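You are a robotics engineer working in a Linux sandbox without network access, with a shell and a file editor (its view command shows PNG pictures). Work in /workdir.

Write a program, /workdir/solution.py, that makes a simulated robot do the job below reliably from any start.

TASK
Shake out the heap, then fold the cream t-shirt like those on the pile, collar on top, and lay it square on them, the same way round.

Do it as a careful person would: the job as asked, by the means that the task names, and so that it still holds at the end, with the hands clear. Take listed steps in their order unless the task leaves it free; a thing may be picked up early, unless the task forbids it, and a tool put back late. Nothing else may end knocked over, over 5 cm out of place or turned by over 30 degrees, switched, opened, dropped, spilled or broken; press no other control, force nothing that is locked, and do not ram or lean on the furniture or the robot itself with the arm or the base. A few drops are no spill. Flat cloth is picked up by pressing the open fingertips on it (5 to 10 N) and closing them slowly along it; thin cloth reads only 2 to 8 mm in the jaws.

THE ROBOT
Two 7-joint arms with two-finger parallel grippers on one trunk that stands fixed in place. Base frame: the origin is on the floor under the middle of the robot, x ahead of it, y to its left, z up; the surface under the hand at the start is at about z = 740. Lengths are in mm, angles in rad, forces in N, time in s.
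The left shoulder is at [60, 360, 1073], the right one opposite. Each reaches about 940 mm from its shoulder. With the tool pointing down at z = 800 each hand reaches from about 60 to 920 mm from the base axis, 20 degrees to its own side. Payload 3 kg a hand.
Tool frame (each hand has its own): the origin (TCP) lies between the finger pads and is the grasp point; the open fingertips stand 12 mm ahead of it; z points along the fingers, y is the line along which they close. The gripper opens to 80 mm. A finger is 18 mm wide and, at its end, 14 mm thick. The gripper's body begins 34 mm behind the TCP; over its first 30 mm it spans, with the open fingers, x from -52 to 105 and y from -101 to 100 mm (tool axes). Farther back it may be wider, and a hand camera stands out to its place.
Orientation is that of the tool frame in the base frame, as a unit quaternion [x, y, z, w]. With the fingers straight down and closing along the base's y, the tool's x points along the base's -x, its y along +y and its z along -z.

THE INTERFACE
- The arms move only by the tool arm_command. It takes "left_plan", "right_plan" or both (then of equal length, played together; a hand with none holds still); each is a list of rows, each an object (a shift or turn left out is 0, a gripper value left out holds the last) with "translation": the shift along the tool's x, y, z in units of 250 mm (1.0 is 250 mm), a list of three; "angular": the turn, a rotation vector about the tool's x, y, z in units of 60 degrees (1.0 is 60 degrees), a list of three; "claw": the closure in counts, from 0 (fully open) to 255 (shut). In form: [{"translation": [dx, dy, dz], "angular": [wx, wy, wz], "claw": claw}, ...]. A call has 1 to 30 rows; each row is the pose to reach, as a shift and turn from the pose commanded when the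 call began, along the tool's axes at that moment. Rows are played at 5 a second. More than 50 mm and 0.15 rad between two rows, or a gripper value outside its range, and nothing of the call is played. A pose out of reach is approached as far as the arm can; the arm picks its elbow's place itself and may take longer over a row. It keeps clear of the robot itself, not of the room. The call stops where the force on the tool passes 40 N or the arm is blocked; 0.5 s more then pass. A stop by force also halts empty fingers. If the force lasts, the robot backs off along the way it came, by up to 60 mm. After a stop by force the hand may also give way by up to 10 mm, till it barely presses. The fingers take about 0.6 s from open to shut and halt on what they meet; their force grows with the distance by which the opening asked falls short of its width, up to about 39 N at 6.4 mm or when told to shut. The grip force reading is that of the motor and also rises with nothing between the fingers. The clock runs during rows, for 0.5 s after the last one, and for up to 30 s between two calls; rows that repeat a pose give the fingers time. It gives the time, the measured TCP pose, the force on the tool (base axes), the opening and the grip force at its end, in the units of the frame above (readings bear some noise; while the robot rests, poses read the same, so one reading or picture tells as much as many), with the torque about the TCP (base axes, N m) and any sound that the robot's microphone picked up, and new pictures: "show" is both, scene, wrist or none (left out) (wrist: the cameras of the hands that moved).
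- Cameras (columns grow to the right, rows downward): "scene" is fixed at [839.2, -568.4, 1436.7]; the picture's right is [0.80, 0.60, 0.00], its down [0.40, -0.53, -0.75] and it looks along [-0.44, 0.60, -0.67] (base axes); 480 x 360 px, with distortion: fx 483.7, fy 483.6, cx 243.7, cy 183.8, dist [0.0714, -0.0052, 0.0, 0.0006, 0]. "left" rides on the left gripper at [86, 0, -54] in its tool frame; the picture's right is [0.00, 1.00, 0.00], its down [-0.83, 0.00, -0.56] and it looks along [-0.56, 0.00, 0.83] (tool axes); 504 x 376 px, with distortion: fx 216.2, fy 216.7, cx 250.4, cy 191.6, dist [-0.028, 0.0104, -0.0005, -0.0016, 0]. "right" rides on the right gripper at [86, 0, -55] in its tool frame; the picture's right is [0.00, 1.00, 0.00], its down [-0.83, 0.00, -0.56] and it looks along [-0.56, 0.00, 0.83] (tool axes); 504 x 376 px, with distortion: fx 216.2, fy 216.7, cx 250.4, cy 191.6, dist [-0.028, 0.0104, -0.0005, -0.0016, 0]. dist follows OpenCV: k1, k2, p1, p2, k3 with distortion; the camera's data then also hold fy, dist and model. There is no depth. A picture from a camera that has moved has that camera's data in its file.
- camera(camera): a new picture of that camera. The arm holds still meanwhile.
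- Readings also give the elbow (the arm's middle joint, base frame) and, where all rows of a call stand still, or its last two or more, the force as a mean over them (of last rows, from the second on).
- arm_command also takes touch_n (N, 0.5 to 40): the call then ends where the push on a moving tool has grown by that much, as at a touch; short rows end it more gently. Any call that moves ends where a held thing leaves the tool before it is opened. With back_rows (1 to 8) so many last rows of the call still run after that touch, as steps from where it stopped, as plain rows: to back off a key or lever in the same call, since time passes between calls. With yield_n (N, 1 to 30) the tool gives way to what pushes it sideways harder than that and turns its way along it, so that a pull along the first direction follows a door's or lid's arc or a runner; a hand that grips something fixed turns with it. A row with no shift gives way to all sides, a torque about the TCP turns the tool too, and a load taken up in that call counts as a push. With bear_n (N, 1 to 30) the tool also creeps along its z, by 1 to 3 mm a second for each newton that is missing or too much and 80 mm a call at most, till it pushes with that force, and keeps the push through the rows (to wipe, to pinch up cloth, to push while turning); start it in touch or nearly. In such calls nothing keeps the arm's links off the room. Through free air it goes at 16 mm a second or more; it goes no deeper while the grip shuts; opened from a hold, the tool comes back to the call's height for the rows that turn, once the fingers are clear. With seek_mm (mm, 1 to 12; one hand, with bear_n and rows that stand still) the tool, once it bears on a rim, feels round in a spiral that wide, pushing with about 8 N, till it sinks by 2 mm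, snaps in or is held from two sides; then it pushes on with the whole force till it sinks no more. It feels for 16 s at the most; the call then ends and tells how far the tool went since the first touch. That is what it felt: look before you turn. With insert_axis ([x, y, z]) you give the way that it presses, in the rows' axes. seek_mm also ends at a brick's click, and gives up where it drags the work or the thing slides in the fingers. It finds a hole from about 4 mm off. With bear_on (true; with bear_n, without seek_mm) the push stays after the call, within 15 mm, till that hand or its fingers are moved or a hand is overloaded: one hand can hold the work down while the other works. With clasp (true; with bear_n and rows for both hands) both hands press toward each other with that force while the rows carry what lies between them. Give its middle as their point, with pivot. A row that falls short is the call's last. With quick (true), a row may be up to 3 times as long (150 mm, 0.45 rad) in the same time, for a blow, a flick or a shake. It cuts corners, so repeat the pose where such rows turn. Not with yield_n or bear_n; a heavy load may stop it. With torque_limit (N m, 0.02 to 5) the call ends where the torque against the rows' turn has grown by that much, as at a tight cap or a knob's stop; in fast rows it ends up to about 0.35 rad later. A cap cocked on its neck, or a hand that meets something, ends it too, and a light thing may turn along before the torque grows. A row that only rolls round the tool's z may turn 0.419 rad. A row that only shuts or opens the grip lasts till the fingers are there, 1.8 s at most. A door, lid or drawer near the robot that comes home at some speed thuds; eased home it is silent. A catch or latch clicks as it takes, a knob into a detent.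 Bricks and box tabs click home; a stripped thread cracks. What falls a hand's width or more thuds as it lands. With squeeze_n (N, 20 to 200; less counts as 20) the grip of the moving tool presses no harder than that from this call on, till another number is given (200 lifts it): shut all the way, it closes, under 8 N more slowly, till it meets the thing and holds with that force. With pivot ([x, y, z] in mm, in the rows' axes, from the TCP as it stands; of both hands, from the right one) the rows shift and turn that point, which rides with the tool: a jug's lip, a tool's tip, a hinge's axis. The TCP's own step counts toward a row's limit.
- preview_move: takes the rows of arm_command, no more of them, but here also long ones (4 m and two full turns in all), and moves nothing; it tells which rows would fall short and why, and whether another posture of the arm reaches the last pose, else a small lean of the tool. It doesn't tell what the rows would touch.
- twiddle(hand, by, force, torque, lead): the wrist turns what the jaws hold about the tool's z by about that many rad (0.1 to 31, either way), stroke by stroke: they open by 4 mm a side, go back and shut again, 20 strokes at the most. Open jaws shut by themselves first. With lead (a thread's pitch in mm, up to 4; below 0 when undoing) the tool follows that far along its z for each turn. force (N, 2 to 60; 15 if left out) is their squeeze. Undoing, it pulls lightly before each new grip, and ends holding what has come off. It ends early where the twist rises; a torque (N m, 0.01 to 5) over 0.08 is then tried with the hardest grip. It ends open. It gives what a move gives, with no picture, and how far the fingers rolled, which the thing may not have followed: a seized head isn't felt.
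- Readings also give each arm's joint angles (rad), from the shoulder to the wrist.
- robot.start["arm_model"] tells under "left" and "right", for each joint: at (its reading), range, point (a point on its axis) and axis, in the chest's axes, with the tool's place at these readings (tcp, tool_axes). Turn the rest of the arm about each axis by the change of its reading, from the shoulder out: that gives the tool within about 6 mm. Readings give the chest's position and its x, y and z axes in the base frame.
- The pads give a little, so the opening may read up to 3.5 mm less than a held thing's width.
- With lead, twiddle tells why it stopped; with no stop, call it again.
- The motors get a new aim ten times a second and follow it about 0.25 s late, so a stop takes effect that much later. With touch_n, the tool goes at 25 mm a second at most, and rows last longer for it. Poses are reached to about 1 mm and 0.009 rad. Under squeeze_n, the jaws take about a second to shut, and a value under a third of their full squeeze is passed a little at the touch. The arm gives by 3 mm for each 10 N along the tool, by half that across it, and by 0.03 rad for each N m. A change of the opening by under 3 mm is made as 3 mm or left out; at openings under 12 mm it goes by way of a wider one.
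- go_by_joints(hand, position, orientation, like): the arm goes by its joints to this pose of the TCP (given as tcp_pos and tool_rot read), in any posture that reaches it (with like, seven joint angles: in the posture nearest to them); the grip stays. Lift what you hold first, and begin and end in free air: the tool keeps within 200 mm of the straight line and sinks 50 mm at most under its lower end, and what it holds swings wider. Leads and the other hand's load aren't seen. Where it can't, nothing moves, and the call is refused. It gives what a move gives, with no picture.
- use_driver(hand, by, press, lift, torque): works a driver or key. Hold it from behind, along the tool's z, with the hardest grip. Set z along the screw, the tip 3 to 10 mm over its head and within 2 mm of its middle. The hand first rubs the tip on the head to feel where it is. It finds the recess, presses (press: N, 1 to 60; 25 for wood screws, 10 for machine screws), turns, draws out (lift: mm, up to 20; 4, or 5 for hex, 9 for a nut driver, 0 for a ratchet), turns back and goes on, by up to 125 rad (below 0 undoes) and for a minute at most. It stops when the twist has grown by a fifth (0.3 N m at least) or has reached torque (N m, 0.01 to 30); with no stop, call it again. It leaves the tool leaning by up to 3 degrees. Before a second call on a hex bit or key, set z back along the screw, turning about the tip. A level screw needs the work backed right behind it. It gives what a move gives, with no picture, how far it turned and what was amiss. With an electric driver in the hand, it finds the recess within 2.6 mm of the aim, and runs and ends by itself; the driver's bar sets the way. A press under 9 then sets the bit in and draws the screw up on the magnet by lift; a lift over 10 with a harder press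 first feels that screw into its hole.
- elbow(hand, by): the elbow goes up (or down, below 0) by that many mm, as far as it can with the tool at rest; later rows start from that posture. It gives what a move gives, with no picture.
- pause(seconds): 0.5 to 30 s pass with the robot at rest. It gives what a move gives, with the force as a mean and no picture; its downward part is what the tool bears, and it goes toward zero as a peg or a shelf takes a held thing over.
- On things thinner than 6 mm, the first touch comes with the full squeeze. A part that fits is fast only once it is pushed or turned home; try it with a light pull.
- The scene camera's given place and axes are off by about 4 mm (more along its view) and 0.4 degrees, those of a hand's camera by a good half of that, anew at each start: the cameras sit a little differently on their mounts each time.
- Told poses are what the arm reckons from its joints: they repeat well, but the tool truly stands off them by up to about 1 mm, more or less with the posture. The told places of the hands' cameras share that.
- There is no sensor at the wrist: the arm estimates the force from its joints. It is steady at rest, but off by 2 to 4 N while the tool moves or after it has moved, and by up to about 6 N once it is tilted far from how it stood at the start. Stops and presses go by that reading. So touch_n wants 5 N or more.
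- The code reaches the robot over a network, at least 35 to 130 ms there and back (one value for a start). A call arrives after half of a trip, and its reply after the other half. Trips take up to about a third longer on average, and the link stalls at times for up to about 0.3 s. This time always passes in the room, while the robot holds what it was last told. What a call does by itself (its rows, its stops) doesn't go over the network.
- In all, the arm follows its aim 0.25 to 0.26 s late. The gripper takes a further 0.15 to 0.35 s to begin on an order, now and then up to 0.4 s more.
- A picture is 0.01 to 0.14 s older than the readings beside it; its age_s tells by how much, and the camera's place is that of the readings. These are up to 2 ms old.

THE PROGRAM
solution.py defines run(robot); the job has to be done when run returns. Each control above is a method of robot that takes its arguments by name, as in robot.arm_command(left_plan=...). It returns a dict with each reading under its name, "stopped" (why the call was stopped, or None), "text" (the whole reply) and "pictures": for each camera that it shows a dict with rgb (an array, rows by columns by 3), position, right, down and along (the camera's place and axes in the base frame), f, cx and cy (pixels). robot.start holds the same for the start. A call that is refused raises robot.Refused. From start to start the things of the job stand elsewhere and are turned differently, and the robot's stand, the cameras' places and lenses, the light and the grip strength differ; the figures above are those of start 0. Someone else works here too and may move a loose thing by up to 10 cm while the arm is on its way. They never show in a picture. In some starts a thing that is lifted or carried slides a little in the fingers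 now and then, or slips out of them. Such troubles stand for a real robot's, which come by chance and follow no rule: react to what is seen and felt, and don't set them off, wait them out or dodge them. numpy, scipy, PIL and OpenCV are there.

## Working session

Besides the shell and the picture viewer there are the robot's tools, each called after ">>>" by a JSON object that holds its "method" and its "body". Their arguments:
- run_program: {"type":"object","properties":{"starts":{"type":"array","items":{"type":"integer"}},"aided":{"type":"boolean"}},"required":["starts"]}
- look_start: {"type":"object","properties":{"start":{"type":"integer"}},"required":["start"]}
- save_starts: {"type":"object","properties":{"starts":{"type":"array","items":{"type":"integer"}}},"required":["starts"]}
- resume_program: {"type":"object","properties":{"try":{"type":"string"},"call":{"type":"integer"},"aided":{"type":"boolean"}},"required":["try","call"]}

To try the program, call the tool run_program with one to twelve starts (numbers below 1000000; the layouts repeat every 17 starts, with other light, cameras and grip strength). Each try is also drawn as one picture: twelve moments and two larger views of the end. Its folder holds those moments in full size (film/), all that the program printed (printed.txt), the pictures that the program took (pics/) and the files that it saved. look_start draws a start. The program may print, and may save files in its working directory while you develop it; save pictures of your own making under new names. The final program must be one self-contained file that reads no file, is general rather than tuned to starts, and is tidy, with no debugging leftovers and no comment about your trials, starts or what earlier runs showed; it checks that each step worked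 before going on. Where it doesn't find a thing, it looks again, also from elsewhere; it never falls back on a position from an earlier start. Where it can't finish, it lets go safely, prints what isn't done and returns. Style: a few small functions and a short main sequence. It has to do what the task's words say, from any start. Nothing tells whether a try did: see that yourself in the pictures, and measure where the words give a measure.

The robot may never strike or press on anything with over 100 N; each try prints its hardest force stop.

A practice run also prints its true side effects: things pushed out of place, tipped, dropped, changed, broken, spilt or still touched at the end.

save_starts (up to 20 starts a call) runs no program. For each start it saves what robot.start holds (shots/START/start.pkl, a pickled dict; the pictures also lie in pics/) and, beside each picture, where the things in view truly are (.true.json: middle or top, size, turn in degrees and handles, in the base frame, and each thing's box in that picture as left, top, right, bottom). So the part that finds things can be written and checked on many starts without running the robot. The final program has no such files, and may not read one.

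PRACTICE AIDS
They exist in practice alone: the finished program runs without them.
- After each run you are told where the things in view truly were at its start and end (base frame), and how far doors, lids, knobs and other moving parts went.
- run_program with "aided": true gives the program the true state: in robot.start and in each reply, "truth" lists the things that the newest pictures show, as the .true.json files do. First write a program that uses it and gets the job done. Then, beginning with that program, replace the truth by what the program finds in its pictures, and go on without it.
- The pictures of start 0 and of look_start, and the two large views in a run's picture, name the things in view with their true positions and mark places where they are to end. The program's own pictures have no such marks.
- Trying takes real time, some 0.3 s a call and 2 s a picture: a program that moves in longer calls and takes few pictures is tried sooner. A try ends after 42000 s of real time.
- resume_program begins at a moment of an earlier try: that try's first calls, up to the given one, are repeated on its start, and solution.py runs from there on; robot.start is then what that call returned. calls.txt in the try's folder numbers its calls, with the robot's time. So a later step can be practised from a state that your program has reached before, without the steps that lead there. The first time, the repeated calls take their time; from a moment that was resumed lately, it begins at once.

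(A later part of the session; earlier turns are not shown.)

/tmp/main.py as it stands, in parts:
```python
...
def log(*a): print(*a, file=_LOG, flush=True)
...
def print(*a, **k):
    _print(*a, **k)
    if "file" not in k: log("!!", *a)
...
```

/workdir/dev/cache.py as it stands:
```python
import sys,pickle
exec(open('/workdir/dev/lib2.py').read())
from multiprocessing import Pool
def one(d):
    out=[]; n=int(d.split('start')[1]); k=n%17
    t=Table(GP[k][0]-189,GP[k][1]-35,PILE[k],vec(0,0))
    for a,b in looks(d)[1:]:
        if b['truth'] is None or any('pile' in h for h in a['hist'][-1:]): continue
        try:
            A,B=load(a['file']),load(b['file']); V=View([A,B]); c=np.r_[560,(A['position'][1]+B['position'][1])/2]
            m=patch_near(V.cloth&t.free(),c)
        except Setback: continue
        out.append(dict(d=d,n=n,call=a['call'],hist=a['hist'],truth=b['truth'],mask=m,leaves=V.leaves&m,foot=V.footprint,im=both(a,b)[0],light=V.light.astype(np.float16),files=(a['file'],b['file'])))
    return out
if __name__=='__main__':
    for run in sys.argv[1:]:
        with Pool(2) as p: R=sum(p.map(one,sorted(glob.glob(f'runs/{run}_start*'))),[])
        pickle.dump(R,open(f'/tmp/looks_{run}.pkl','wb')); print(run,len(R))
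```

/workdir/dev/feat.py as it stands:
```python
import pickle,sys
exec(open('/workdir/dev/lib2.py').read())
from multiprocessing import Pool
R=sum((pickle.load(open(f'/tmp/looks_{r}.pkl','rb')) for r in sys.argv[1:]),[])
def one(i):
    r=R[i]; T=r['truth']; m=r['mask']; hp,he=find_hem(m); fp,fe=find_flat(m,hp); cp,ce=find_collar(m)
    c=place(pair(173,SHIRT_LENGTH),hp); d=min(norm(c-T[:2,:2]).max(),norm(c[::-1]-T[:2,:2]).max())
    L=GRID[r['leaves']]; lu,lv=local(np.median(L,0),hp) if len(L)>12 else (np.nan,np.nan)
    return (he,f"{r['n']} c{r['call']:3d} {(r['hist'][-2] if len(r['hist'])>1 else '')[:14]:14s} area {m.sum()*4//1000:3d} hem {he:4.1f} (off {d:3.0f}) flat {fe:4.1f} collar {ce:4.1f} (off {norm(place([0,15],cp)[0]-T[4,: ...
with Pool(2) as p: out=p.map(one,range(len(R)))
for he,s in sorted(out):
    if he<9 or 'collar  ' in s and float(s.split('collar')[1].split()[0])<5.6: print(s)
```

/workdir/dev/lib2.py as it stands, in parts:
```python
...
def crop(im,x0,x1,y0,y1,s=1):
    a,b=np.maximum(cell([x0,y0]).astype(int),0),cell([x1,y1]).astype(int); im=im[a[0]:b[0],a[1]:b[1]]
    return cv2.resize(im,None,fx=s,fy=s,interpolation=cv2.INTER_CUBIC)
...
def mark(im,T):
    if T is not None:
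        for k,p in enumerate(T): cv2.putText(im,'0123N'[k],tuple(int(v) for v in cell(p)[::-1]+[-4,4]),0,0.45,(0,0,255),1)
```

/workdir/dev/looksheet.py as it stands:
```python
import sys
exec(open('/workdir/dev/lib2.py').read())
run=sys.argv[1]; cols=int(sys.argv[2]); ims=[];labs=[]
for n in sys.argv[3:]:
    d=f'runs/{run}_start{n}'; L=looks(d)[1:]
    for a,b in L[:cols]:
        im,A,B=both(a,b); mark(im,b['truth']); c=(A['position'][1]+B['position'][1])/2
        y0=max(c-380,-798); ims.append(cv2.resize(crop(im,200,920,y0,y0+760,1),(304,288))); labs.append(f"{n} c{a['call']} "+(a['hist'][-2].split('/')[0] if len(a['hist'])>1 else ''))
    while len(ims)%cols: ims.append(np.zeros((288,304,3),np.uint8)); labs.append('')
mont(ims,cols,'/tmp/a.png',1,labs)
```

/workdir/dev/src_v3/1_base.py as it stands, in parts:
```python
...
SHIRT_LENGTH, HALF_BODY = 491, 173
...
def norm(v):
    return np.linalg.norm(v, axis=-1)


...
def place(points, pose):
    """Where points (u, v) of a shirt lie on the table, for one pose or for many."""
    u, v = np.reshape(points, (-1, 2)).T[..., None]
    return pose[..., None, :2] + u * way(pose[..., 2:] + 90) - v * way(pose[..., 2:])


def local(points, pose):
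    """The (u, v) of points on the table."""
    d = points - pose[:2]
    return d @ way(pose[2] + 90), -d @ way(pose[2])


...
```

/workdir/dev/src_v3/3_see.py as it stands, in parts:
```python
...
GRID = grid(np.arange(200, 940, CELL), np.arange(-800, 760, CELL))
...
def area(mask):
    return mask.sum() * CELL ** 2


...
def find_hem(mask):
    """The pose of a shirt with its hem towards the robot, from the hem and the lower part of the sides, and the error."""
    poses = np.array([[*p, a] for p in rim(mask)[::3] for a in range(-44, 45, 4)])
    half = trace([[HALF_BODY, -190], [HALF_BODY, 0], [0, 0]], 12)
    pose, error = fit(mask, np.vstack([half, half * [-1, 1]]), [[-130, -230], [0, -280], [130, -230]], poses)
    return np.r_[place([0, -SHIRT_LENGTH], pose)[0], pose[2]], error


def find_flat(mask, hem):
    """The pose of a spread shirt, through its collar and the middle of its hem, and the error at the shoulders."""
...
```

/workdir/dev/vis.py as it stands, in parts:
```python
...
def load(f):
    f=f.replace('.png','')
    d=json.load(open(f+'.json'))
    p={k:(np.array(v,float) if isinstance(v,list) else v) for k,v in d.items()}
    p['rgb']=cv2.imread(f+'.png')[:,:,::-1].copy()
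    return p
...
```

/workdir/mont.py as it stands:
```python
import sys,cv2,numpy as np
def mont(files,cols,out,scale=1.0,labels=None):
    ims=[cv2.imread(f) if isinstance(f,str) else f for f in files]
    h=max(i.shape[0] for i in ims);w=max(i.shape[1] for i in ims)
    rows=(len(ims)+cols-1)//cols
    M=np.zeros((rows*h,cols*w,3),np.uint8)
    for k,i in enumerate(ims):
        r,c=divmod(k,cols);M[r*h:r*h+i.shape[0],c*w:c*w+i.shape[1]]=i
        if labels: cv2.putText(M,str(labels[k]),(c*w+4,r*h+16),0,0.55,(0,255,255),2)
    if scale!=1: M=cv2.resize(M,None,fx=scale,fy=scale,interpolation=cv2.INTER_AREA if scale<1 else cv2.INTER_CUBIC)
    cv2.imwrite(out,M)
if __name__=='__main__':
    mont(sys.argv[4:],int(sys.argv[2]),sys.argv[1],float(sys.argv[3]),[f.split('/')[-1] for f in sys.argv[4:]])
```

```bash
cd /workdir && cat > dev/spans.py <<'E'
import re,glob,sys,numpy as np
for d in sorted(sum((glob.glob(f'runs/{r}_start*') for r in sys.argv[1:]),[])):
    pos={}; L=open(d+'/log.txt').read().split('\n'); prev=''
    for i,l in enumerate(L):
        if 'lay_stretched' in l and 'lay_stretched' not in prev and l.split()[0].isdigit():
            a,b=pos['l'],pos['r']; rest=[x for x in L[i:i+8] if 'lay_stretched' in x or 'Setback' in x][:4]
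            def f(x):
                m=re.findall(r'([lr]) \[(.*?)\] w([\d.]+) g(\d+) f(\d+)',x)
                if len(m)<2: return 'SLIP' if 'hold' in x else x[:20]
                P=[np.array(eval(k[1])) for k in m]; return f"{np.linalg.norm(P[0]-P[1]):.0f} w{m[0][2]}/{m[1][2]} f{m[0][4]}/{m[1][4]}"+('*' if 'stopped' in x else '')
            nxt=[x for x in L[i:] if 'look_at_shirt (' in x][:1]
            print(d[5:],l.split()[2][:9],'dist %.0f horiz %.0f'%(np.linalg.norm(a-b),np.linalg.norm((a-b)[:2])),' | '.join(map(f,rest[:3])),re.findall(r'area (\d+)',nxt[0])[0][:-3] if nxt else '')
        if l and l.split()[0].isdigit():
            prev=l
            for h,p in re.findall(r'([lr]) \[(.*?)\] w',l): pos[h]=np.array(eval(p))
E
python3 dev/spans.py 025 026
```

```text
025_start204 open_up/l dist 382 horiz 216 411 w3.8/4.6 f1/2 | 520 w3.8/4.6 f4/3 | 477 w3.8/4.6 f2/2 134
025_start204 open_up/l dist 520 horiz 520 477 w3.8/4.6 f2/2 | 477 w31.8/31.6 f2/2 | 477 w31.8/31.6 f1/2 134
025_start205 open_up/l dist 399 horiz 245 411 w4.4/4.0 f3/2 | 520 w4.4/4.0 f4/3 | 482 w4.4/4.0 f2/3 134
025_start205 open_up/l dist 520 horiz 520 482 w4.4/4.0 f2/3 | 482 w32.3/31.9 f2/3 | 482 w32.3/31.9 f2/2 134
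025_start206 open_up/l dist 371 horiz 197 410 w3.9/4.1 f1/2 | 518 w3.9/4.1 f4/5 | 477 w3.9/4.1 f1/2 133
025_start206 open_up/l dist 518 horiz 518 477 w3.9/4.1 f1/2 | 477 w32.0/32.0 f2/1 | 478 w32.0/32.0 f0/2 133
025_start207 open_up/l dist 372 horiz 198 409 w5.9/5.1 f4/2 | 517 w5.9/5.1 f4/4 | 481 w5.9/5.1 f2/1 114
025_start207 open_up/l dist 517 horiz 517 481 w5.9/5.1 f2/1 | 481 w32.0/32.0 f2/1 | 480 w32.0/32.0 f3/2 114
025_start207 open_up/l dist 375 horiz 205 408 w4.7/7.8 f3/1 | 464 w4.7/7.4 f6/5* | 430 w4.7/7.4 f4/2 102
025_start207 open_up/l dist 466 horiz 466 430 w4.7/7.4 f4/2 | 428 w31.6/31.6 f4/1 | 428 w31.6/31.6 f3/2 102
025_start209 open_up/l dist 398 horiz 243 409 w3.7/5.3 f1/1 | 519 w3.7/5.3 f2/3 | 478 w3.7/5.3 f1/2 129
025_start209 open_up/l dist 519 horiz 519 478 w3.7/5.3 f1/2 | 478 w31.7/32.1 f0/2 | 478 w31.7/32.1 f1/1 129
025_start209 open_up/l dist 378 horiz 207 412 w4.4/6.6 f1/1 | 514 w4.6/6.4 f7/7* | 478 w4.4/6.4 f3/3 85
025_start209 open_up/l dist 513 horiz 513 478 w4.4/6.4 f3/3 | 479 w31.5/32.3 f1/2 | 479 w31.5/32.3 f1/1 85
025_start209 open_up/l dist 361 horiz 176 411 w5.9/5.3 f1/2 | 520 w5.1/3.3 f4/5 | 482 w5.1/3.3 f1/1 97
025_start209 open_up/l dist 520 horiz 520 482 w5.1/3.3 f1/1 | 483 w31.9/32.3 f1/1 | 482 w31.9/32.3 f1/2 97
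025_start211 open_up/l dist 406 horiz 259 408 w5.1/5.1 f2/1 | 518 w5.1/5.1 f5/3 | 477 w5.1/5.1 f2/2 99
025_start211 open_up/l dist 519 horiz 519 477 w5.1/5.1 f2/2 | 478 w31.9/31.9 f2/2 | 478 w31.9/31.9 f3/2 99
025_start212 open_up/l dist 401 horiz 248 409 w4.8/4.6 f4/2 | 519 w4.8/4.6 f6/4 | 478 w4.8/4.6 f2/2 117
025_start212 open_up/l dist 520 horiz 520 478 w4.8/4.6 f2/2 | 477 w32.0/31.5 f3/1 | 477 w32.0/31.5 f4/1 117
025_start212 open_up/l dist 408 horiz 259 410 w2.8/4.4 f4/1 | 519 w2.8/4.4 f5/4 | 480 w2.8/4.4 f3/0 98
025_start212 open_up/l dist 519 horiz 519 480 w2.8/4.4 f3/0 | 480 w31.7/32.4 f3/1 | 481 w31.7/32.4 f4/2 98
025_start214 open_up/l dist 399 horiz 247 408 w4.6/6.4 f1/2 | 520 w4.6/6.4 f4/3 | 481 w4.6/6.4 f1/1 109
025_start214 open_up/l dist 519 horiz 519 481 w4.6/6.4 f1/1 | 482 w31.6/32.5 f1/1 | 482 w31.6/32.5 f0/1 109
025_start214 open_up/l dist 375 horiz 205 411 w4.3/7.2 f2/3 | 471 w4.3/7.0 f6/6* | 437 w4.3/7.0 f2/2 82
025_start214 open_up/l dist 472 horiz 472 437 w4.3/7.0 f2/2 | 438 w32.5/31.9 f2/1 | 437 w32.5/31.9 f0/1 82
025_start216 open_up/l dist 377 horiz 208 408 w3.6/3.6 f3/1 | 518 w3.6/3.6 f6/5 | 480 w3.6/3.6 f1/2 132
025_start216 open_up/l dist 518 horiz 518 480 w3.6/3.6 f1/2 | 480 w31.7/31.6 f2/2 | 480 w31.7/31.6 f2/1 132
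025_start217 open_up/l dist 374 horiz 205 409 w4.7/5.1 f1/3 | 517 w4.7/5.1 f6/8 | 480 w4.5/5.1 f3/2 131
025_start217 open_up/l dist 518 horiz 518 480 w4.5/5.1 f3/2 | 480 w31.6/32.1 f2/1 | 480 w31.6/32.1 f1/0 131
025_start218 open_up/l dist 375 horiz 204 411 w3.6/4.5 f2/4 | 518 w3.6/4.5 f5/5 | 480 w3.6/4.5 f1/2 135
025_start218 open_up/l dist 518 horiz 518 480 w3.6/4.5 f1/2 | 480 w31.5/32.4 f1/2 | 480 w31.5/32.4 f2/3 135
025_start220 open_up/l dist 379 horiz 214 409 w3.9/6.0 f2/1 | 519 w3.9/5.2 f3/4 | 482 w3.9/5.2 f2/2 130
025_start220 open_up/l dist 518 horiz 518 482 w3.9/5.2 f2/2 | 481 w31.8/32.2 f3/1 | 481 w31.8/32.2 f1/1 130
026_start221 open_up/l dist 395 horiz 240 411 w3.8/4.3 f1/1 | 517 w3.8/4.3 f4/5 | 519 w3.8/4.3 f5/4 131
026_start222 open_up/l dist 399 horiz 247 410 w4.6/4.2 f2/1 | 518 w4.6/4.2 f4/2 | 519 w4.6/4.2 f4/2 134
026_start223 open_up/l dist 347 horiz 151 409 w4.4/8.5 f5/4 | 453 w4.4/8.5 f6/7* | 453 w4.4/8.5 f8/7 48
026_start223 open_up/l dist 379 horiz 211 411 w6.7/4.8 f1/1 | 519 w6.7/4.8 f4/5 | 519 w6.7/4.8 f3/4 56
026_start223 open_up/l dist 406 horiz 257 412 w5.3/4.6 f2/2 | 519 w5.3/4.6 f3/4 | 519 w5.3/4.6 f3/3 95
026_start223 open_up/l dist 405 horiz 256 411 w4.1/4.1 f1/1 | 519 w4.1/4.1 f4/5 | 519 w4.1/4.1 f4/3 
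026_start224 open_up/l dist 391 horiz 232 412 w4.0/7.9 f2/2 | 518 w4.0/7.7 f6/5 | 519 w4.0/7.7 f5/4 67
026_start224 open_up/l dist 392 horiz 233 409 w2.9/4.8 f2/3 | 519 w2.9/4.8 f2/1 | 518 w2.9/4.8 f3/1 107
026_start224 open_by_s dist 460 horiz 460 410 w4.4/5.1 f3/2 | 520 w4.4/5.1 f4/1 | 520 w4.4/5.1 f1/2 126
026_start225 open_up/l dist 386 horiz 224 410 w4.0/3.3 f4/3 | 519 w4.0/3.3 f4/3 | 519 w4.0/3.3 f2/3 133
026_start225 open_up/l dist 407 horiz 260 409 w6.4/4.2 f3/3 | 519 w6.4/4.2 f1/5 | 518 w6.4/4.2 f2/4 92
026_start225 open_up/l dist 357 horiz 169 408 w3.3/6.8 f3/3 | 516 w3.3/0.0 f3/3* | SLIP 
026_start226 open_up/l dist 395 horiz 237 410 w4.7/4.7 f3/2 | 520 w4.7/4.7 f2/2 | 520 w4.7/4.7 f2/3 132
026_start227 open_up/l dist 417 horiz 273 408 w5.0/4.7 f3/3 | 518 w5.0/4.7 f5/2 | 519 w5.0/4.7 f2/2 112
026_start227 open_by_s dist 473 horiz 473 410 w4.6/4.2 f4/3 | 520 w4.6/4.2 f5/3 | 520 w4.6/4.2 f3/3 125
026_start228 open_up/l dist 413 horiz 267 411 w4.2/3.6 f3/1 | 520 w4.2/3.6 f2/2 | 520 w4.2/3.6 f1/1 116
026_start228 open_by_s dist 480 horiz 480 412 w4.4/3.6 f2/1 | 520 w4.4/3.6 f2/2 | 520 w4.4/3.6 f1/1 120
026_start229 open_up/l dist 403 horiz 251 410 w4.0/6.5 f2/2 | 520 w4.0/6.5 f3/5 | 520 w4.0/6.5 f4/4 83
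026_start229 open_up/l dist 354 horiz 166 411 w4.3/4.7 f2/2 | 520 w4.3/0.0 f2/2* | SLIP 44
026_start229 open_up/l dist 360 horiz 177 409 w4.0/7.8 f2/3 | 463 w4.0/7.4 f7/7* | 463 w4.0/7.4 f6/7 70
026_start229 open_up/l dist 421 horiz 280 410 w4.0/4.0 f2/3 | 521 w4.0/4.0 f2/5 | 520 w4.0/4.0 f2/2 
026_start231 open_up/l dist 401 horiz 250 409 w4.0/4.7 f1/2 | 517 w4.0/4.7 f4/4 | 517 w4.0/4.7 f4/4 112
026_start231 open_up/l dist 400 horiz 246 409 w4.3/4.2 f2/2 | 519 w4.3/4.2 f2/1 | 520 w4.3/4.2 f1/2 127
026_start233 open_up/l dist 370 horiz 198 409 w4.0/4.7 f2/2 | 520 w4.0/4.7 f2/4 | 519 w4.0/4.7 f1/3 136
026_start237 open_up/l dist 374 horiz 205 408 w4.1/6.3 f3/2 | 520 w4.1/0.0 f2/3* | SLIP 45
026_start237 open_up/l dist 386 horiz 225 409 w6.3/5.2 f3/3 | 521 w6.3/0.0 f2/3* | SLIP 41
026_start237 open_up/l dist 397 horiz 244 408 w4.8/7.0 f3/1 | 520 w4.8/7.0 f1/3 | 521 w4.8/7.0 f1/1 98
026_start237 open_by_s dist 424 horiz 424 411 w4.8/3.0 f1/3 | 520 w4.8/1.9 f1/2 | 519 w4.8/1.9 f2/3 111
```

```bash
cd /workdir && python3 dev/cache.py 026 && cat > dev/flats.py <<'E'
import pickle,sys
exec(open('/workdir/dev/lib2.py').read())
R=sum((pickle.load(open(f'/tmp/looks_{r}.pkl','rb')) for r in sys.argv[1:]),[])
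ims=[];labs=[]
for r in R:
    if not any(h.startswith('spread') for h in r['hist'][-3:]): continue
    m=r['mask']; hp,he=find_hem(m); fp,fe=find_flat(m,hp); length=norm(fp[:2]-place([0,SHIRT_LENGTH],hp)[0]); T=r['truth']
    u,v=local(GRID[m],fp); body=((abs(u)<160)&(v>60)&(v<480)).sum()*4/(320*420)
    W=[np.ptp(u[abs(v-k)<3]) for k in (120,260,350,440)]
    tu,tv=local(T[:,:2],fp)
    print(r['d'][5:],r['call'],'area %d hem %.1f neck %.1f len %.0f body %.3f'%(area(m)/1000,he,fe,length,body),'W',np.round(W),'truth',np.c_[tu,tv].round().astype(int).tolist())
    im=r['im'].copy(); mark(im,T); c=place([0,245],fp)[0]; ims.append(cv2.resize(crop(im,200,920,c[1]-330,c[1]+330),(330,360))); labs.append(f"{r['n']} c{r['call']}")
mont(ims,6,'/tmp/a.png',1,labs)
E
python3 dev/flats.py 025 026
```

```text
026 63
025_start204 40 area 156 hem 3.7 neck 1.4 len 480 body 0.999 W [350. 332. 338. 336.] truth [[173, 485], [-156, 482], [-151, 159], [149, 121], [0, 13]]
025_start205 40 area 168 hem 2.9 neck 2.8 len 480 body 0.998 W [403. 349. 353. 354.] truth [[175, 475], [-157, 474], [-181, 131], [153, 120], [-2, 12]]
025_start206 41 area 168 hem 1.8 neck 2.3 len 490 body 1.000 W [399. 347. 351. 339.] truth [[171, 483], [-172, 492], [-202, 146], [131, 154], [-7, 15]]
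025_start206 59 area 168 hem 1.8 neck 2.4 len 492 body 1.000 W [392. 348. 348. 334.] truth [[168, 485], [-175, 495], [-180, 133], [132, 156], [-6, 15]]
025_start206 79 area 169 hem 2.3 neck 2.9 len 490 body 1.000 W [409. 353. 350. 336.] truth [[169, 486], [-174, 497], [-196, 135], [124, 132], [-9, 17]]
025_start207 48 area 153 hem 5.0 neck 2.6 len 456 body 0.935 W [402. 330. 326. 328.] truth [[163, 456], [-152, 415], [-154, 153], [231, 96], [-2, 15]]
025_start207 60 area 160 hem 5.0 neck 2.0 len 468 body 0.974 W [407. 344. 338. 329.] truth [[165, 480], [-143, 412], [-163, 152], [190, 142], [0, 16]]
025_start211 40 area 151 hem 5.6 neck 5.2 len 442 body 0.899 W [399. 326. 331. 258.] truth [[162, 428], [-146, 406], [-144, 113], [216, 98], [3, 44]]
025_start211 52 area 162 hem 3.0 neck 1.5 len 476 body 0.988 W [409. 341. 338. 336.] truth [[160, 475], [-149, 455], [-186, 149], [151, 94], [-6, 16]]
025_start212 48 area 159 hem 4.6 neck 1.8 len 490 body 1.000 W [368. 325. 329. 344.] truth [[160, 482], [-167, 483], [-140, 150], [193, 160], [1, 11]]
025_start214 40 area 139 hem 6.3 neck 4.5 len 438 body 0.855 W [371. 326. 313.  89.] truth [[154, 419], [-162, 406], [-138, 121], [225, 118], [12, 37]]
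025_start214 51 area 129 hem 7.0 neck 4.4 len 445 body 0.829 W [326. 298. 312. 213.] truth [[113, 425], [-147, 461], [-192, 106], [98, 97], [-92, 21]]
025_start216 47 area 166 hem 1.7 neck 2.0 len 490 body 1.000 W [400. 344. 342. 341.] truth [[172, 477], [-171, 487], [-203, 132], [138, 147], [0, 8]]
025_start216 58 area 166 hem 2.4 neck 2.9 len 472 body 0.984 W [420. 349. 348. 343.] truth [[175, 472], [-168, 480], [-191, 133], [165, 111], [-5, 10]]
025_start217 39 area 161 hem 2.7 neck 2.5 len 489 body 0.999 W [368. 342. 342. 337.] truth [[154, 474], [-165, 482], [-182, 142], [84, 137], [-6, 14]]
025_start217 51 area 166 hem 3.0 neck 3.9 len 480 body 0.998 W [384. 354. 355. 349.] truth [[172, 476], [-163, 475], [-194, 135], [107, 151], [-4, 14]]
025_start218 39 area 167 hem 1.6 neck 2.2 len 490 body 1.000 W [393. 344. 344. 344.] truth [[173, 480], [-168, 484], [-161, 127], [174, 148], [-6, 13]]
025_start220 40 area 163 hem 1.7 neck 2.9 len 482 body 0.995 W [388. 347. 348. 347.] truth [[172, 481], [-166, 485], [-207, 134], [116, 158], [1, 15]]
026_start221 40 area 163 hem 1.7 neck 1.8 len 485 body 0.999 W [384. 340. 344. 342.] truth [[173, 474], [-169, 485], [-166, 131], [143, 127], [-4, 9]]
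026_start222 40 area 165 hem 2.2 neck 1.8 len 479 body 0.998 W [390. 351. 351. 351.] truth [[162, 471], [-155, 481], [-162, 141], [138, 155], [-4, 12]]
026_start224 84 area 163 hem 1.9 neck 1.2 len 482 body 1.000 W [399. 344. 347. 344.] truth [[166, 481], [-156, 473], [-181, 92], [158, 99], [-4, 12]]
026_start225 40 area 150 hem 3.8 neck 2.6 len 458 body 0.925 W [388. 316. 341. 330.] truth [[171, 417], [-155, 474], [-216, 140], [109, 154], [2, 11]]
026_start225 53 area 151 hem 4.1 neck 2.5 len 464 body 0.951 W [384. 323. 335. 337.] truth [[178, 428], [-150, 478], [-193, 147], [124, 155], [3, 11]]
026_start226 40 area 165 hem 1.9 neck 2.8 len 478 body 0.995 W [400. 348. 348. 346.] truth [[172, 475], [-146, 472], [-164, 142], [152, 147], [1, 14]]
026_start227 54 area 158 hem 2.4 neck 1.0 len 468 body 0.970 W [391. 343. 345. 339.] truth [[174, 471], [-135, 438], [-179, 133], [193, 144], [-3, 13]]
026_start228 54 area 157 hem 2.6 neck 1.2 len 453 body 0.935 W [411. 350. 353. 335.] truth [[179, 414], [-152, 414], [-150, 132], [171, 124], [1, 15]]
026_start231 76 area 161 hem 2.5 neck 1.8 len 472 body 0.978 W [398. 345. 345. 335.] truth [[-182, 471], [147, 419], [137, 116], [-237, 101], [2, 14]]
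026_start233 39 area 169 hem 1.8 neck 2.3 len 491 body 1.000 W [394. 349. 351. 349.] truth [[174, 478], [-168, 490], [-160, 140], [144, 154], [-3, 15]]Traceback (most recent call last):
  File "/workdir/dev/flats.py", line 9, in <module>
    W=[np.ptp(u[abs(v-k)<3]) for k in (120,260,350,440)]
       ~~~~~~^^^^^^^^^^^^^^^
    return _methods._ptp(a, axis=axis, out=out, **kwargs)
           ~~~~~~~~~~~~~^^^^^^^^^^^^^^^^^^^^^^^^^^^^^^^^^
    umr_maximum(a, axis, None, out, keepdims),
    ~~~~~~~~~~~^^^^^^^^^^^^^^^^^^^^^^^^^^^^^^
ValueError: zero-size array to reduction operation maximum which has no identity
```

```bash
cd /workdir && sed -i 's/W=\[np.ptp(u\[abs(v-k)<3\])/W=[np.ptp(np.r_[0,u[abs(v-k)<3]])/' dev/flats.py && python3 dev/flats.py 026 | tail -2
```

```text
026_start233 39 area 169 hem 1.8 neck 2.3 len 491 body 1.000 W [394. 349. 351. 349.] truth [[174, 478], [-168, 490], [-160, 140], [144, 154], [-3, 15]]
026_start237 101 area 145 hem 2.9 neck 1.6 len 416 body 0.845 W [424. 352. 350.   0.] truth [[183, 346], [-139, 343], [-162, 93], [211, 130], [2, 17]]
```

View /tmp/a.png

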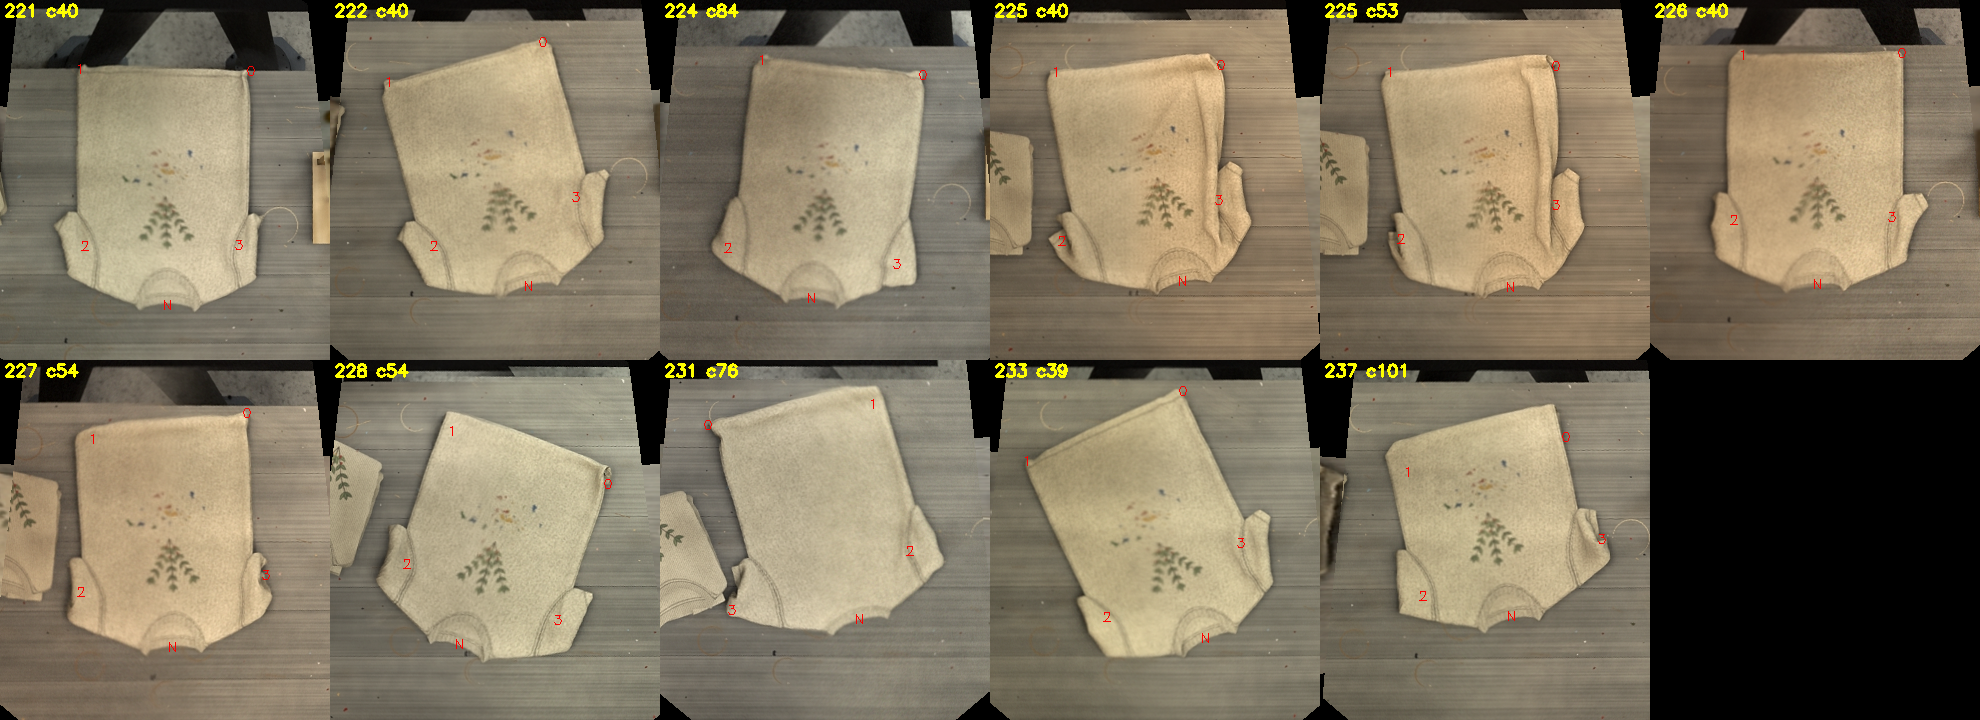

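```bash
cd /workdir && python3 dev/feat.py 025 026 | cut -c1-130
```

```text
218 c 39 spread/release area 167 hem  1.6 (off  12) flat  2.2 collar  5.2 (off  66) leaves 321 at    1, 180
221 c 40 spread/release area 163 hem  1.7 (off   7) flat  1.8 collar  5.1 (off 108) leaves 334 at    4, 186
220 c 40 spread/release area 163 hem  1.7 (off   9) flat  2.9 collar  5.3 (off  30) leaves 237 at   -1, 177
216 c 47 spread/release area 166 hem  1.7 (off  10) flat  2.0 collar  4.8 (off  27) leaves 142 at   -4, 209
206 c 59 spread/release area 168 hem  1.8 (off   5) flat  2.4 collar  5.4 (off  66) leaves 161 at    7, 157
206 c 41 spread/release area 168 hem  1.8 (off   6) flat  2.3 collar  5.5 (off   5) leaves 176 at    7, 186
233 c 39 spread/release area 169 hem  1.8 (off  11) flat  2.3 collar  5.8 (off 116) leaves 331 at   -7, 185
224 c 84 spread/release area 163 hem  1.9 (off  19) flat  1.2 collar  4.7 (off  79) leaves 261 at   -8, 198
226 c 40 spread/release area 165 hem  1.9 (off  28) flat  2.8 collar  5.4 (off 105) leaves 168 at    1, 203
206 c 66 let_go/release area 166 hem  1.9 (off   4) flat  2.2 collar  5.5 (off  64) leaves 161 at    6, 157
206 c 86 let_go/release area 169 hem  2.0 (off   3) flat  2.7 collar  5.3 (off  57) leaves 153 at    0, 160
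206 c 48 let_go/release area 167 hem  2.0 (off   6) flat  2.2 collar  5.3 (off   7) leaves 166 at    1, 178
222 c 40 spread/release area 165 hem  2.2 (off  18) flat  1.8 collar  5.4 (off  27) leaves 293 at    1, 194
206 c 79 spread/release area 169 hem  2.3 (off   7) flat  2.9 collar  4.9 (off  51) leaves 186 at    6, 186
216 c 58 spread/release area 166 hem  2.4 (off   6) flat  2.9 collar  5.4 (off 123) leaves 153 at    1, 216
227 c 54 spread/release area 158 hem  2.4 (off  48) flat  1.0 collar  5.1 (off  79) leaves 190 at    4, 215
231 c 76 spread/release area 161 hem  2.5 (off  57) flat  1.8 collar  4.7 (off  11) leaves   0 at  nan, nan
228 c 54 spread/release area 157 hem  2.6 (off  46) flat  1.2 collar  4.7 (off   1) leaves 349 at   -1, 209
218 c 28 lay_stretched/ area 135 hem  2.7 (off  14) flat  9.9 collar  5.6 (off 164) leaves 188 at   -2, 209
217 c 39 spread/release area 161 hem  2.7 (off  21) flat  2.5 collar  4.8 (off 237) leaves 424 at    5, 183
226 c 28 lay_stretched/ area 132 hem  2.8 (off  30) flat  9.7 collar  4.4 (off 152) leaves 114 at   41, 260
204 c 28 lay_stretched/ area 134 hem  2.8 (off  20) flat  9.3 collar  4.4 (off 270) leaves 108 at   39, 248
205 c 40 spread/release area 168 hem  2.9 (off  19) flat  2.8 collar  4.9 (off  86) leaves 300 at   -2, 185
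217 c 28 lay_stretched/ area 131 hem  2.9 (off  22) flat 10.0 collar  4.1 (off 173) leaves 295 at    4, 194
237 c101 spread/release area 145 hem  2.9 (off  76) flat  1.6 collar  4.6 (off  53) leaves 329 at   -8, 260
233 c 28 lay_stretched/ area 136 hem  2.9 (off  11) flat 10.0 collar  4.5 (off 161) leaves 220 at    1, 210
231 c 64 lay_stretched/ area 127 hem  2.9 (off  51) flat 11.2 collar  4.0 (off 239) leaves   0 at  nan, nan
206 c 28 lay_stretched/ area 133 hem  3.0 (off  12) flat 10.0 collar  4.9 (off 168) leaves 134 at   13, 268
217 c 51 spread/release area 166 hem  3.0 (off  11) flat  3.9 collar  5.7 (off 122) leaves 442 at  -10, 181
211 c 52 spread/release area 162 hem  3.0 (off  32) flat  1.5 collar  5.2 (off  70) leaves 192 at    2, 203
221 c 28 lay_stretched/ area 131 hem  3.0 (off   3) flat  9.9 collar  5.3 (off 160) leaves 214 at    9, 214
224 c 71 lay_stretched/ area 126 hem  3.1 (off  25) flat 11.1 collar  4.9 (off 167) leaves  55 at   47, 325
216 c 28 lay_stretched/ area 132 hem  3.2 (off  17) flat 10.3 collar  5.1 (off 131) leaves  89 at   34, 208
222 c 28 lay_stretched/ area 134 hem  3.3 (off  24) flat 10.0 collar  4.9 (off 163) leaves 208 at    2, 225
227 c 41 lay_stretched/ area 125 hem  3.3 (off  52) flat 11.1 collar  4.1 (off 228) leaves  63 at  -52, 305
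220 c 28 lay_stretched/ area 130 hem  3.5 (off  21) flat 10.0 collar  5.6 (off 212) leaves 146 at   15, 213
205 c 28 lay_stretched/ area 134 hem  3.6 (off  35) flat 10.1 collar  4.5 (off 268) leaves 211 at   -0, 215
204 c 40 spread/release area 156 hem  3.7 (off  17) flat  1.4 collar  5.6 (off 111) leaves 187 at   16, 198
225 c 40 spread/release area 150 hem  3.8 (off  22) flat  2.6 collar  5.6 (off 133) leaves 161 at   19, 192
225 c 28 lay_stretched/ area 133 hem  4.0 (off  23) flat 10.0 collar  5.9 (off 238) leaves 143 at   17, 218
228 c 43 lay_stretched/ area 120 hem  4.0 (off  47) flat 24.0 collar  4.8 (off 213) leaves  83 at  -29, 316
216 c 35 let_go/release area 130 hem  4.0 (off  19) flat 10.2 collar  5.2 (off 166) leaves  97 at   36, 215
225 c 53 spread/release area 151 hem  4.1 (off  24) flat  2.5 collar  5.7 (off  44) leaves 171 at   30, 214
207 c 89 lay_stretched/ area 102 hem  4.3 (off  19) flat 24.0 collar  5.4 (off 250) leaves  48 at   49, 315
212 c 48 spread/release area 159 hem  4.6 (off  14) flat  1.8 collar  5.3 (off 106) leaves 179 at   16, 193
212 c 55 let_go/release area 158 hem  4.7 (off  18) flat  2.0 collar  5.4 (off 110) leaves 197 at   14, 201
207 c 67 let_go/release area 160 hem  4.8 (off  56) flat  2.2 collar  5.8 (off 112) leaves 220 at   -9, 207
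207 c 60 spread/release area 160 hem  5.0 (off  56) flat  2.0 collar  5.4 (off 110) leaves 241 at   -9, 210
212 c 62 let_go/release area 157 hem  5.0 (off  25) flat  2.0 collar  5.4 (off 104) leaves 202 at    8, 198
207 c 48 spread/release area 153 hem  5.0 (off  44) flat  2.6 collar  5.2 (off  57) leaves 221 at   10, 223
209 c 28 lay_stretched/ area 129 hem  5.2 (off  38) flat 10.9 collar  5.0 (off 254) leaves 172 at   -8, 226
237 c 89 lay_stretched/ area 111 hem  5.2 (off  83) flat 24.0 collar  4.2 (off 175) leaves  58 at   47, 384
211 c 40 spread/release area 151 hem  5.6 (off  48) flat  5.2 collar  6.8 (off 388) leaves 178 at   17, 197
214 c 40 spread/release area 139 hem  6.3 (off  36) flat  4.5 collar  5.9 (off 165) leaves 302 at   -9, 234
231 c 41 let_go/release area 112 hem  6.9 (off 312) flat 24.0 collar  1.9 (off   5) leaves   0 at  nan, nan
214 c 56 let_go/release area 129 hem  6.9 (off  58) flat  4.4 collar  6.6 (off  65) leaves 306 at    7, 221
231 c 35 let_go/release area 112 hem  7.0 (off 312) flat 24.0 collar  1.9 (off   5) leaves   0 at  nan, nan
214 c 51 spread/release area 129 hem  7.0 (off  58) flat  4.4 collar  6.5 (off  66) leaves 326 at   10, 212
231 c 29 lay_stretched/ area 112 hem  7.0 (off 313) flat 24.0 collar  2.0 (off   5) leaves   0 at  nan, nan
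207 c 37 lay_stretched/ area 114 hem  7.0 (off 379) flat 11.4 collar  2.6 (off   3) leaves   0 at  nan, nan
224 c 59 lay_stretched/ area 107 hem  7.2 (off 355) flat 24.0 collar  3.5 (off   4) leaves   1 at  nan, nan
214 c 29 lay_stretched/ area 109 hem  7.3 (off 264) flat 24.0 collar  2.1 (off   6) leaves   0 at  nan, nan
228 c 30 lay_stretched/ area 116 hem  7.3 (off 368) flat 11.5 collar  2.8 (off   3) leaves   0 at  nan, nan
212 c 37 lay_stretched/ area 116 hem  7.4 (off 369) flat 11.4 collar  2.5 (off   4) leaves   0 at  nan, nan
227 c 29 lay_stretched/ area 112 hem  7.4 (off 352) flat 24.0 collar  2.6 (off   3) leaves   0 at  nan, nan
204 c 49 fold_sides/rel area 101 hem  9.7 (off 194) flat  4.8 collar  5.1 (off 287) leaves 108 at  -52, 202
224 c 94 fold_sides/rel area 100 hem  9.9 (off 209) flat  4.3 collar  5.1 (off 298) leaves 200 at  -63, 194
212 c 84 lay_stretched/ area  98 hem  9.9 (off 298) flat 24.0 collar  2.9 (off   8) leaves  23 at  -41, 242
216 c 75 let_go/release area 101 hem  9.9 (off 174) flat  4.9 collar  4.8 (off 303) leaves 127 at  -65, 189
216 c 67 fold_sides/rel area 101 hem  9.9 (off 173) flat  4.8 collar  4.6 (off 304) leaves 121 at  -64, 197
222 c 50 fold_sides/rel area 100 hem  9.9 (off 198) flat  4.5 collar  4.6 (off 300) leaves 235 at   65, 180
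216 c 80 let_go/release area 102 hem 10.0 (off 174) flat  4.9 collar  4.5 (off 304) leaves 133 at  -63, 194
205 c 49 fold_sides/rel area 105 hem 10.0 (off 151) flat  4.6 collar  4.7 (off 298) leaves 168 at   57, 172
222 c 59 slide_pile/loo area 100 hem 10.0 (off 197) flat  4.3 collar  4.8 (off 205) leaves 204 at   65, 183
221 c 50 fold_sides/rel area  94 hem 10.1 (off 217) flat  4.6 collar  4.4 (off 300) leaves 238 at  -72, 192
233 c 59 slide_pile/loo area  99 hem 10.1 (off 205) flat  4.6 collar  5.4 (off 296) leaves 239 at   64, 182
221 c 60 slide_pile/loo area  95 hem 10.1 (off 217) flat  4.4 collar  4.5 (off 300) leaves 238 at  -71, 194
233 c 50 fold_sides/rel area  99 hem 10.2 (off 204) flat  4.5 collar  4.7 (off 296) leaves 245 at   67, 182
211 c 63 look_at_pile   area 102 hem 10.3 (off 133) flat  4.2 collar  5.4 (off 295) leaves 119 at  -75, 208
211 c 29 lay_stretched/ area  99 hem 10.3 (off 172) flat 10.3 collar  2.2 (off   7) leaves   0 at  nan, nan
237 c 77 lay_stretched/ area  98 hem 10.4 (off 243) flat 10.8 collar  2.9 (off   8) leaves   0 at  nan, nan
227 c 66 look_at_pile   area  96 hem 10.4 (off 203) flat  4.1 collar  4.6 (off 299) leaves 105 at  -79, 200
223 c 73 lay_stretched/ area  95 hem 10.4 (off 249) flat 24.0 collar  2.6 (off   7) leaves   0 at  nan, nan
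226 c 60 slide_pile/loo area  99 hem 10.5 (off 204) flat  4.8 collar  4.8 (off 301) leaves 165 at   78, 200
226 c 50 fold_sides/rel area  99 hem 10.5 (off 205) flat  4.7 collar  5.5 (off 211) leaves 142 at   80, 182
214 c 78 lay_stretched/ area  82 hem 10.5 (off 211) flat 24.0 collar  5.4 (off  87) leaves  24 at  -13, 288
220 c 55 look_at_pile   area  97 hem 10.5 (off 191) flat  5.0 collar  4.8 (off 297) leaves 176 at  -66, 177
225 c 75 lay_stretched/ area  92 hem 11.0 (off 199) flat 23.4 collar  5.0 (off  61) leaves  31 at  -47, 263
228 c 67 look_at_pile   area  94 hem 11.8 (off 197) flat  4.5 collar  5.5 (off 188) leaves 275 at  -72, 200
```

```bash
cd /workdir && python3 dev/looksheet.py 026 5 223 224 225 229 237 231
```

```text
(no output)
```

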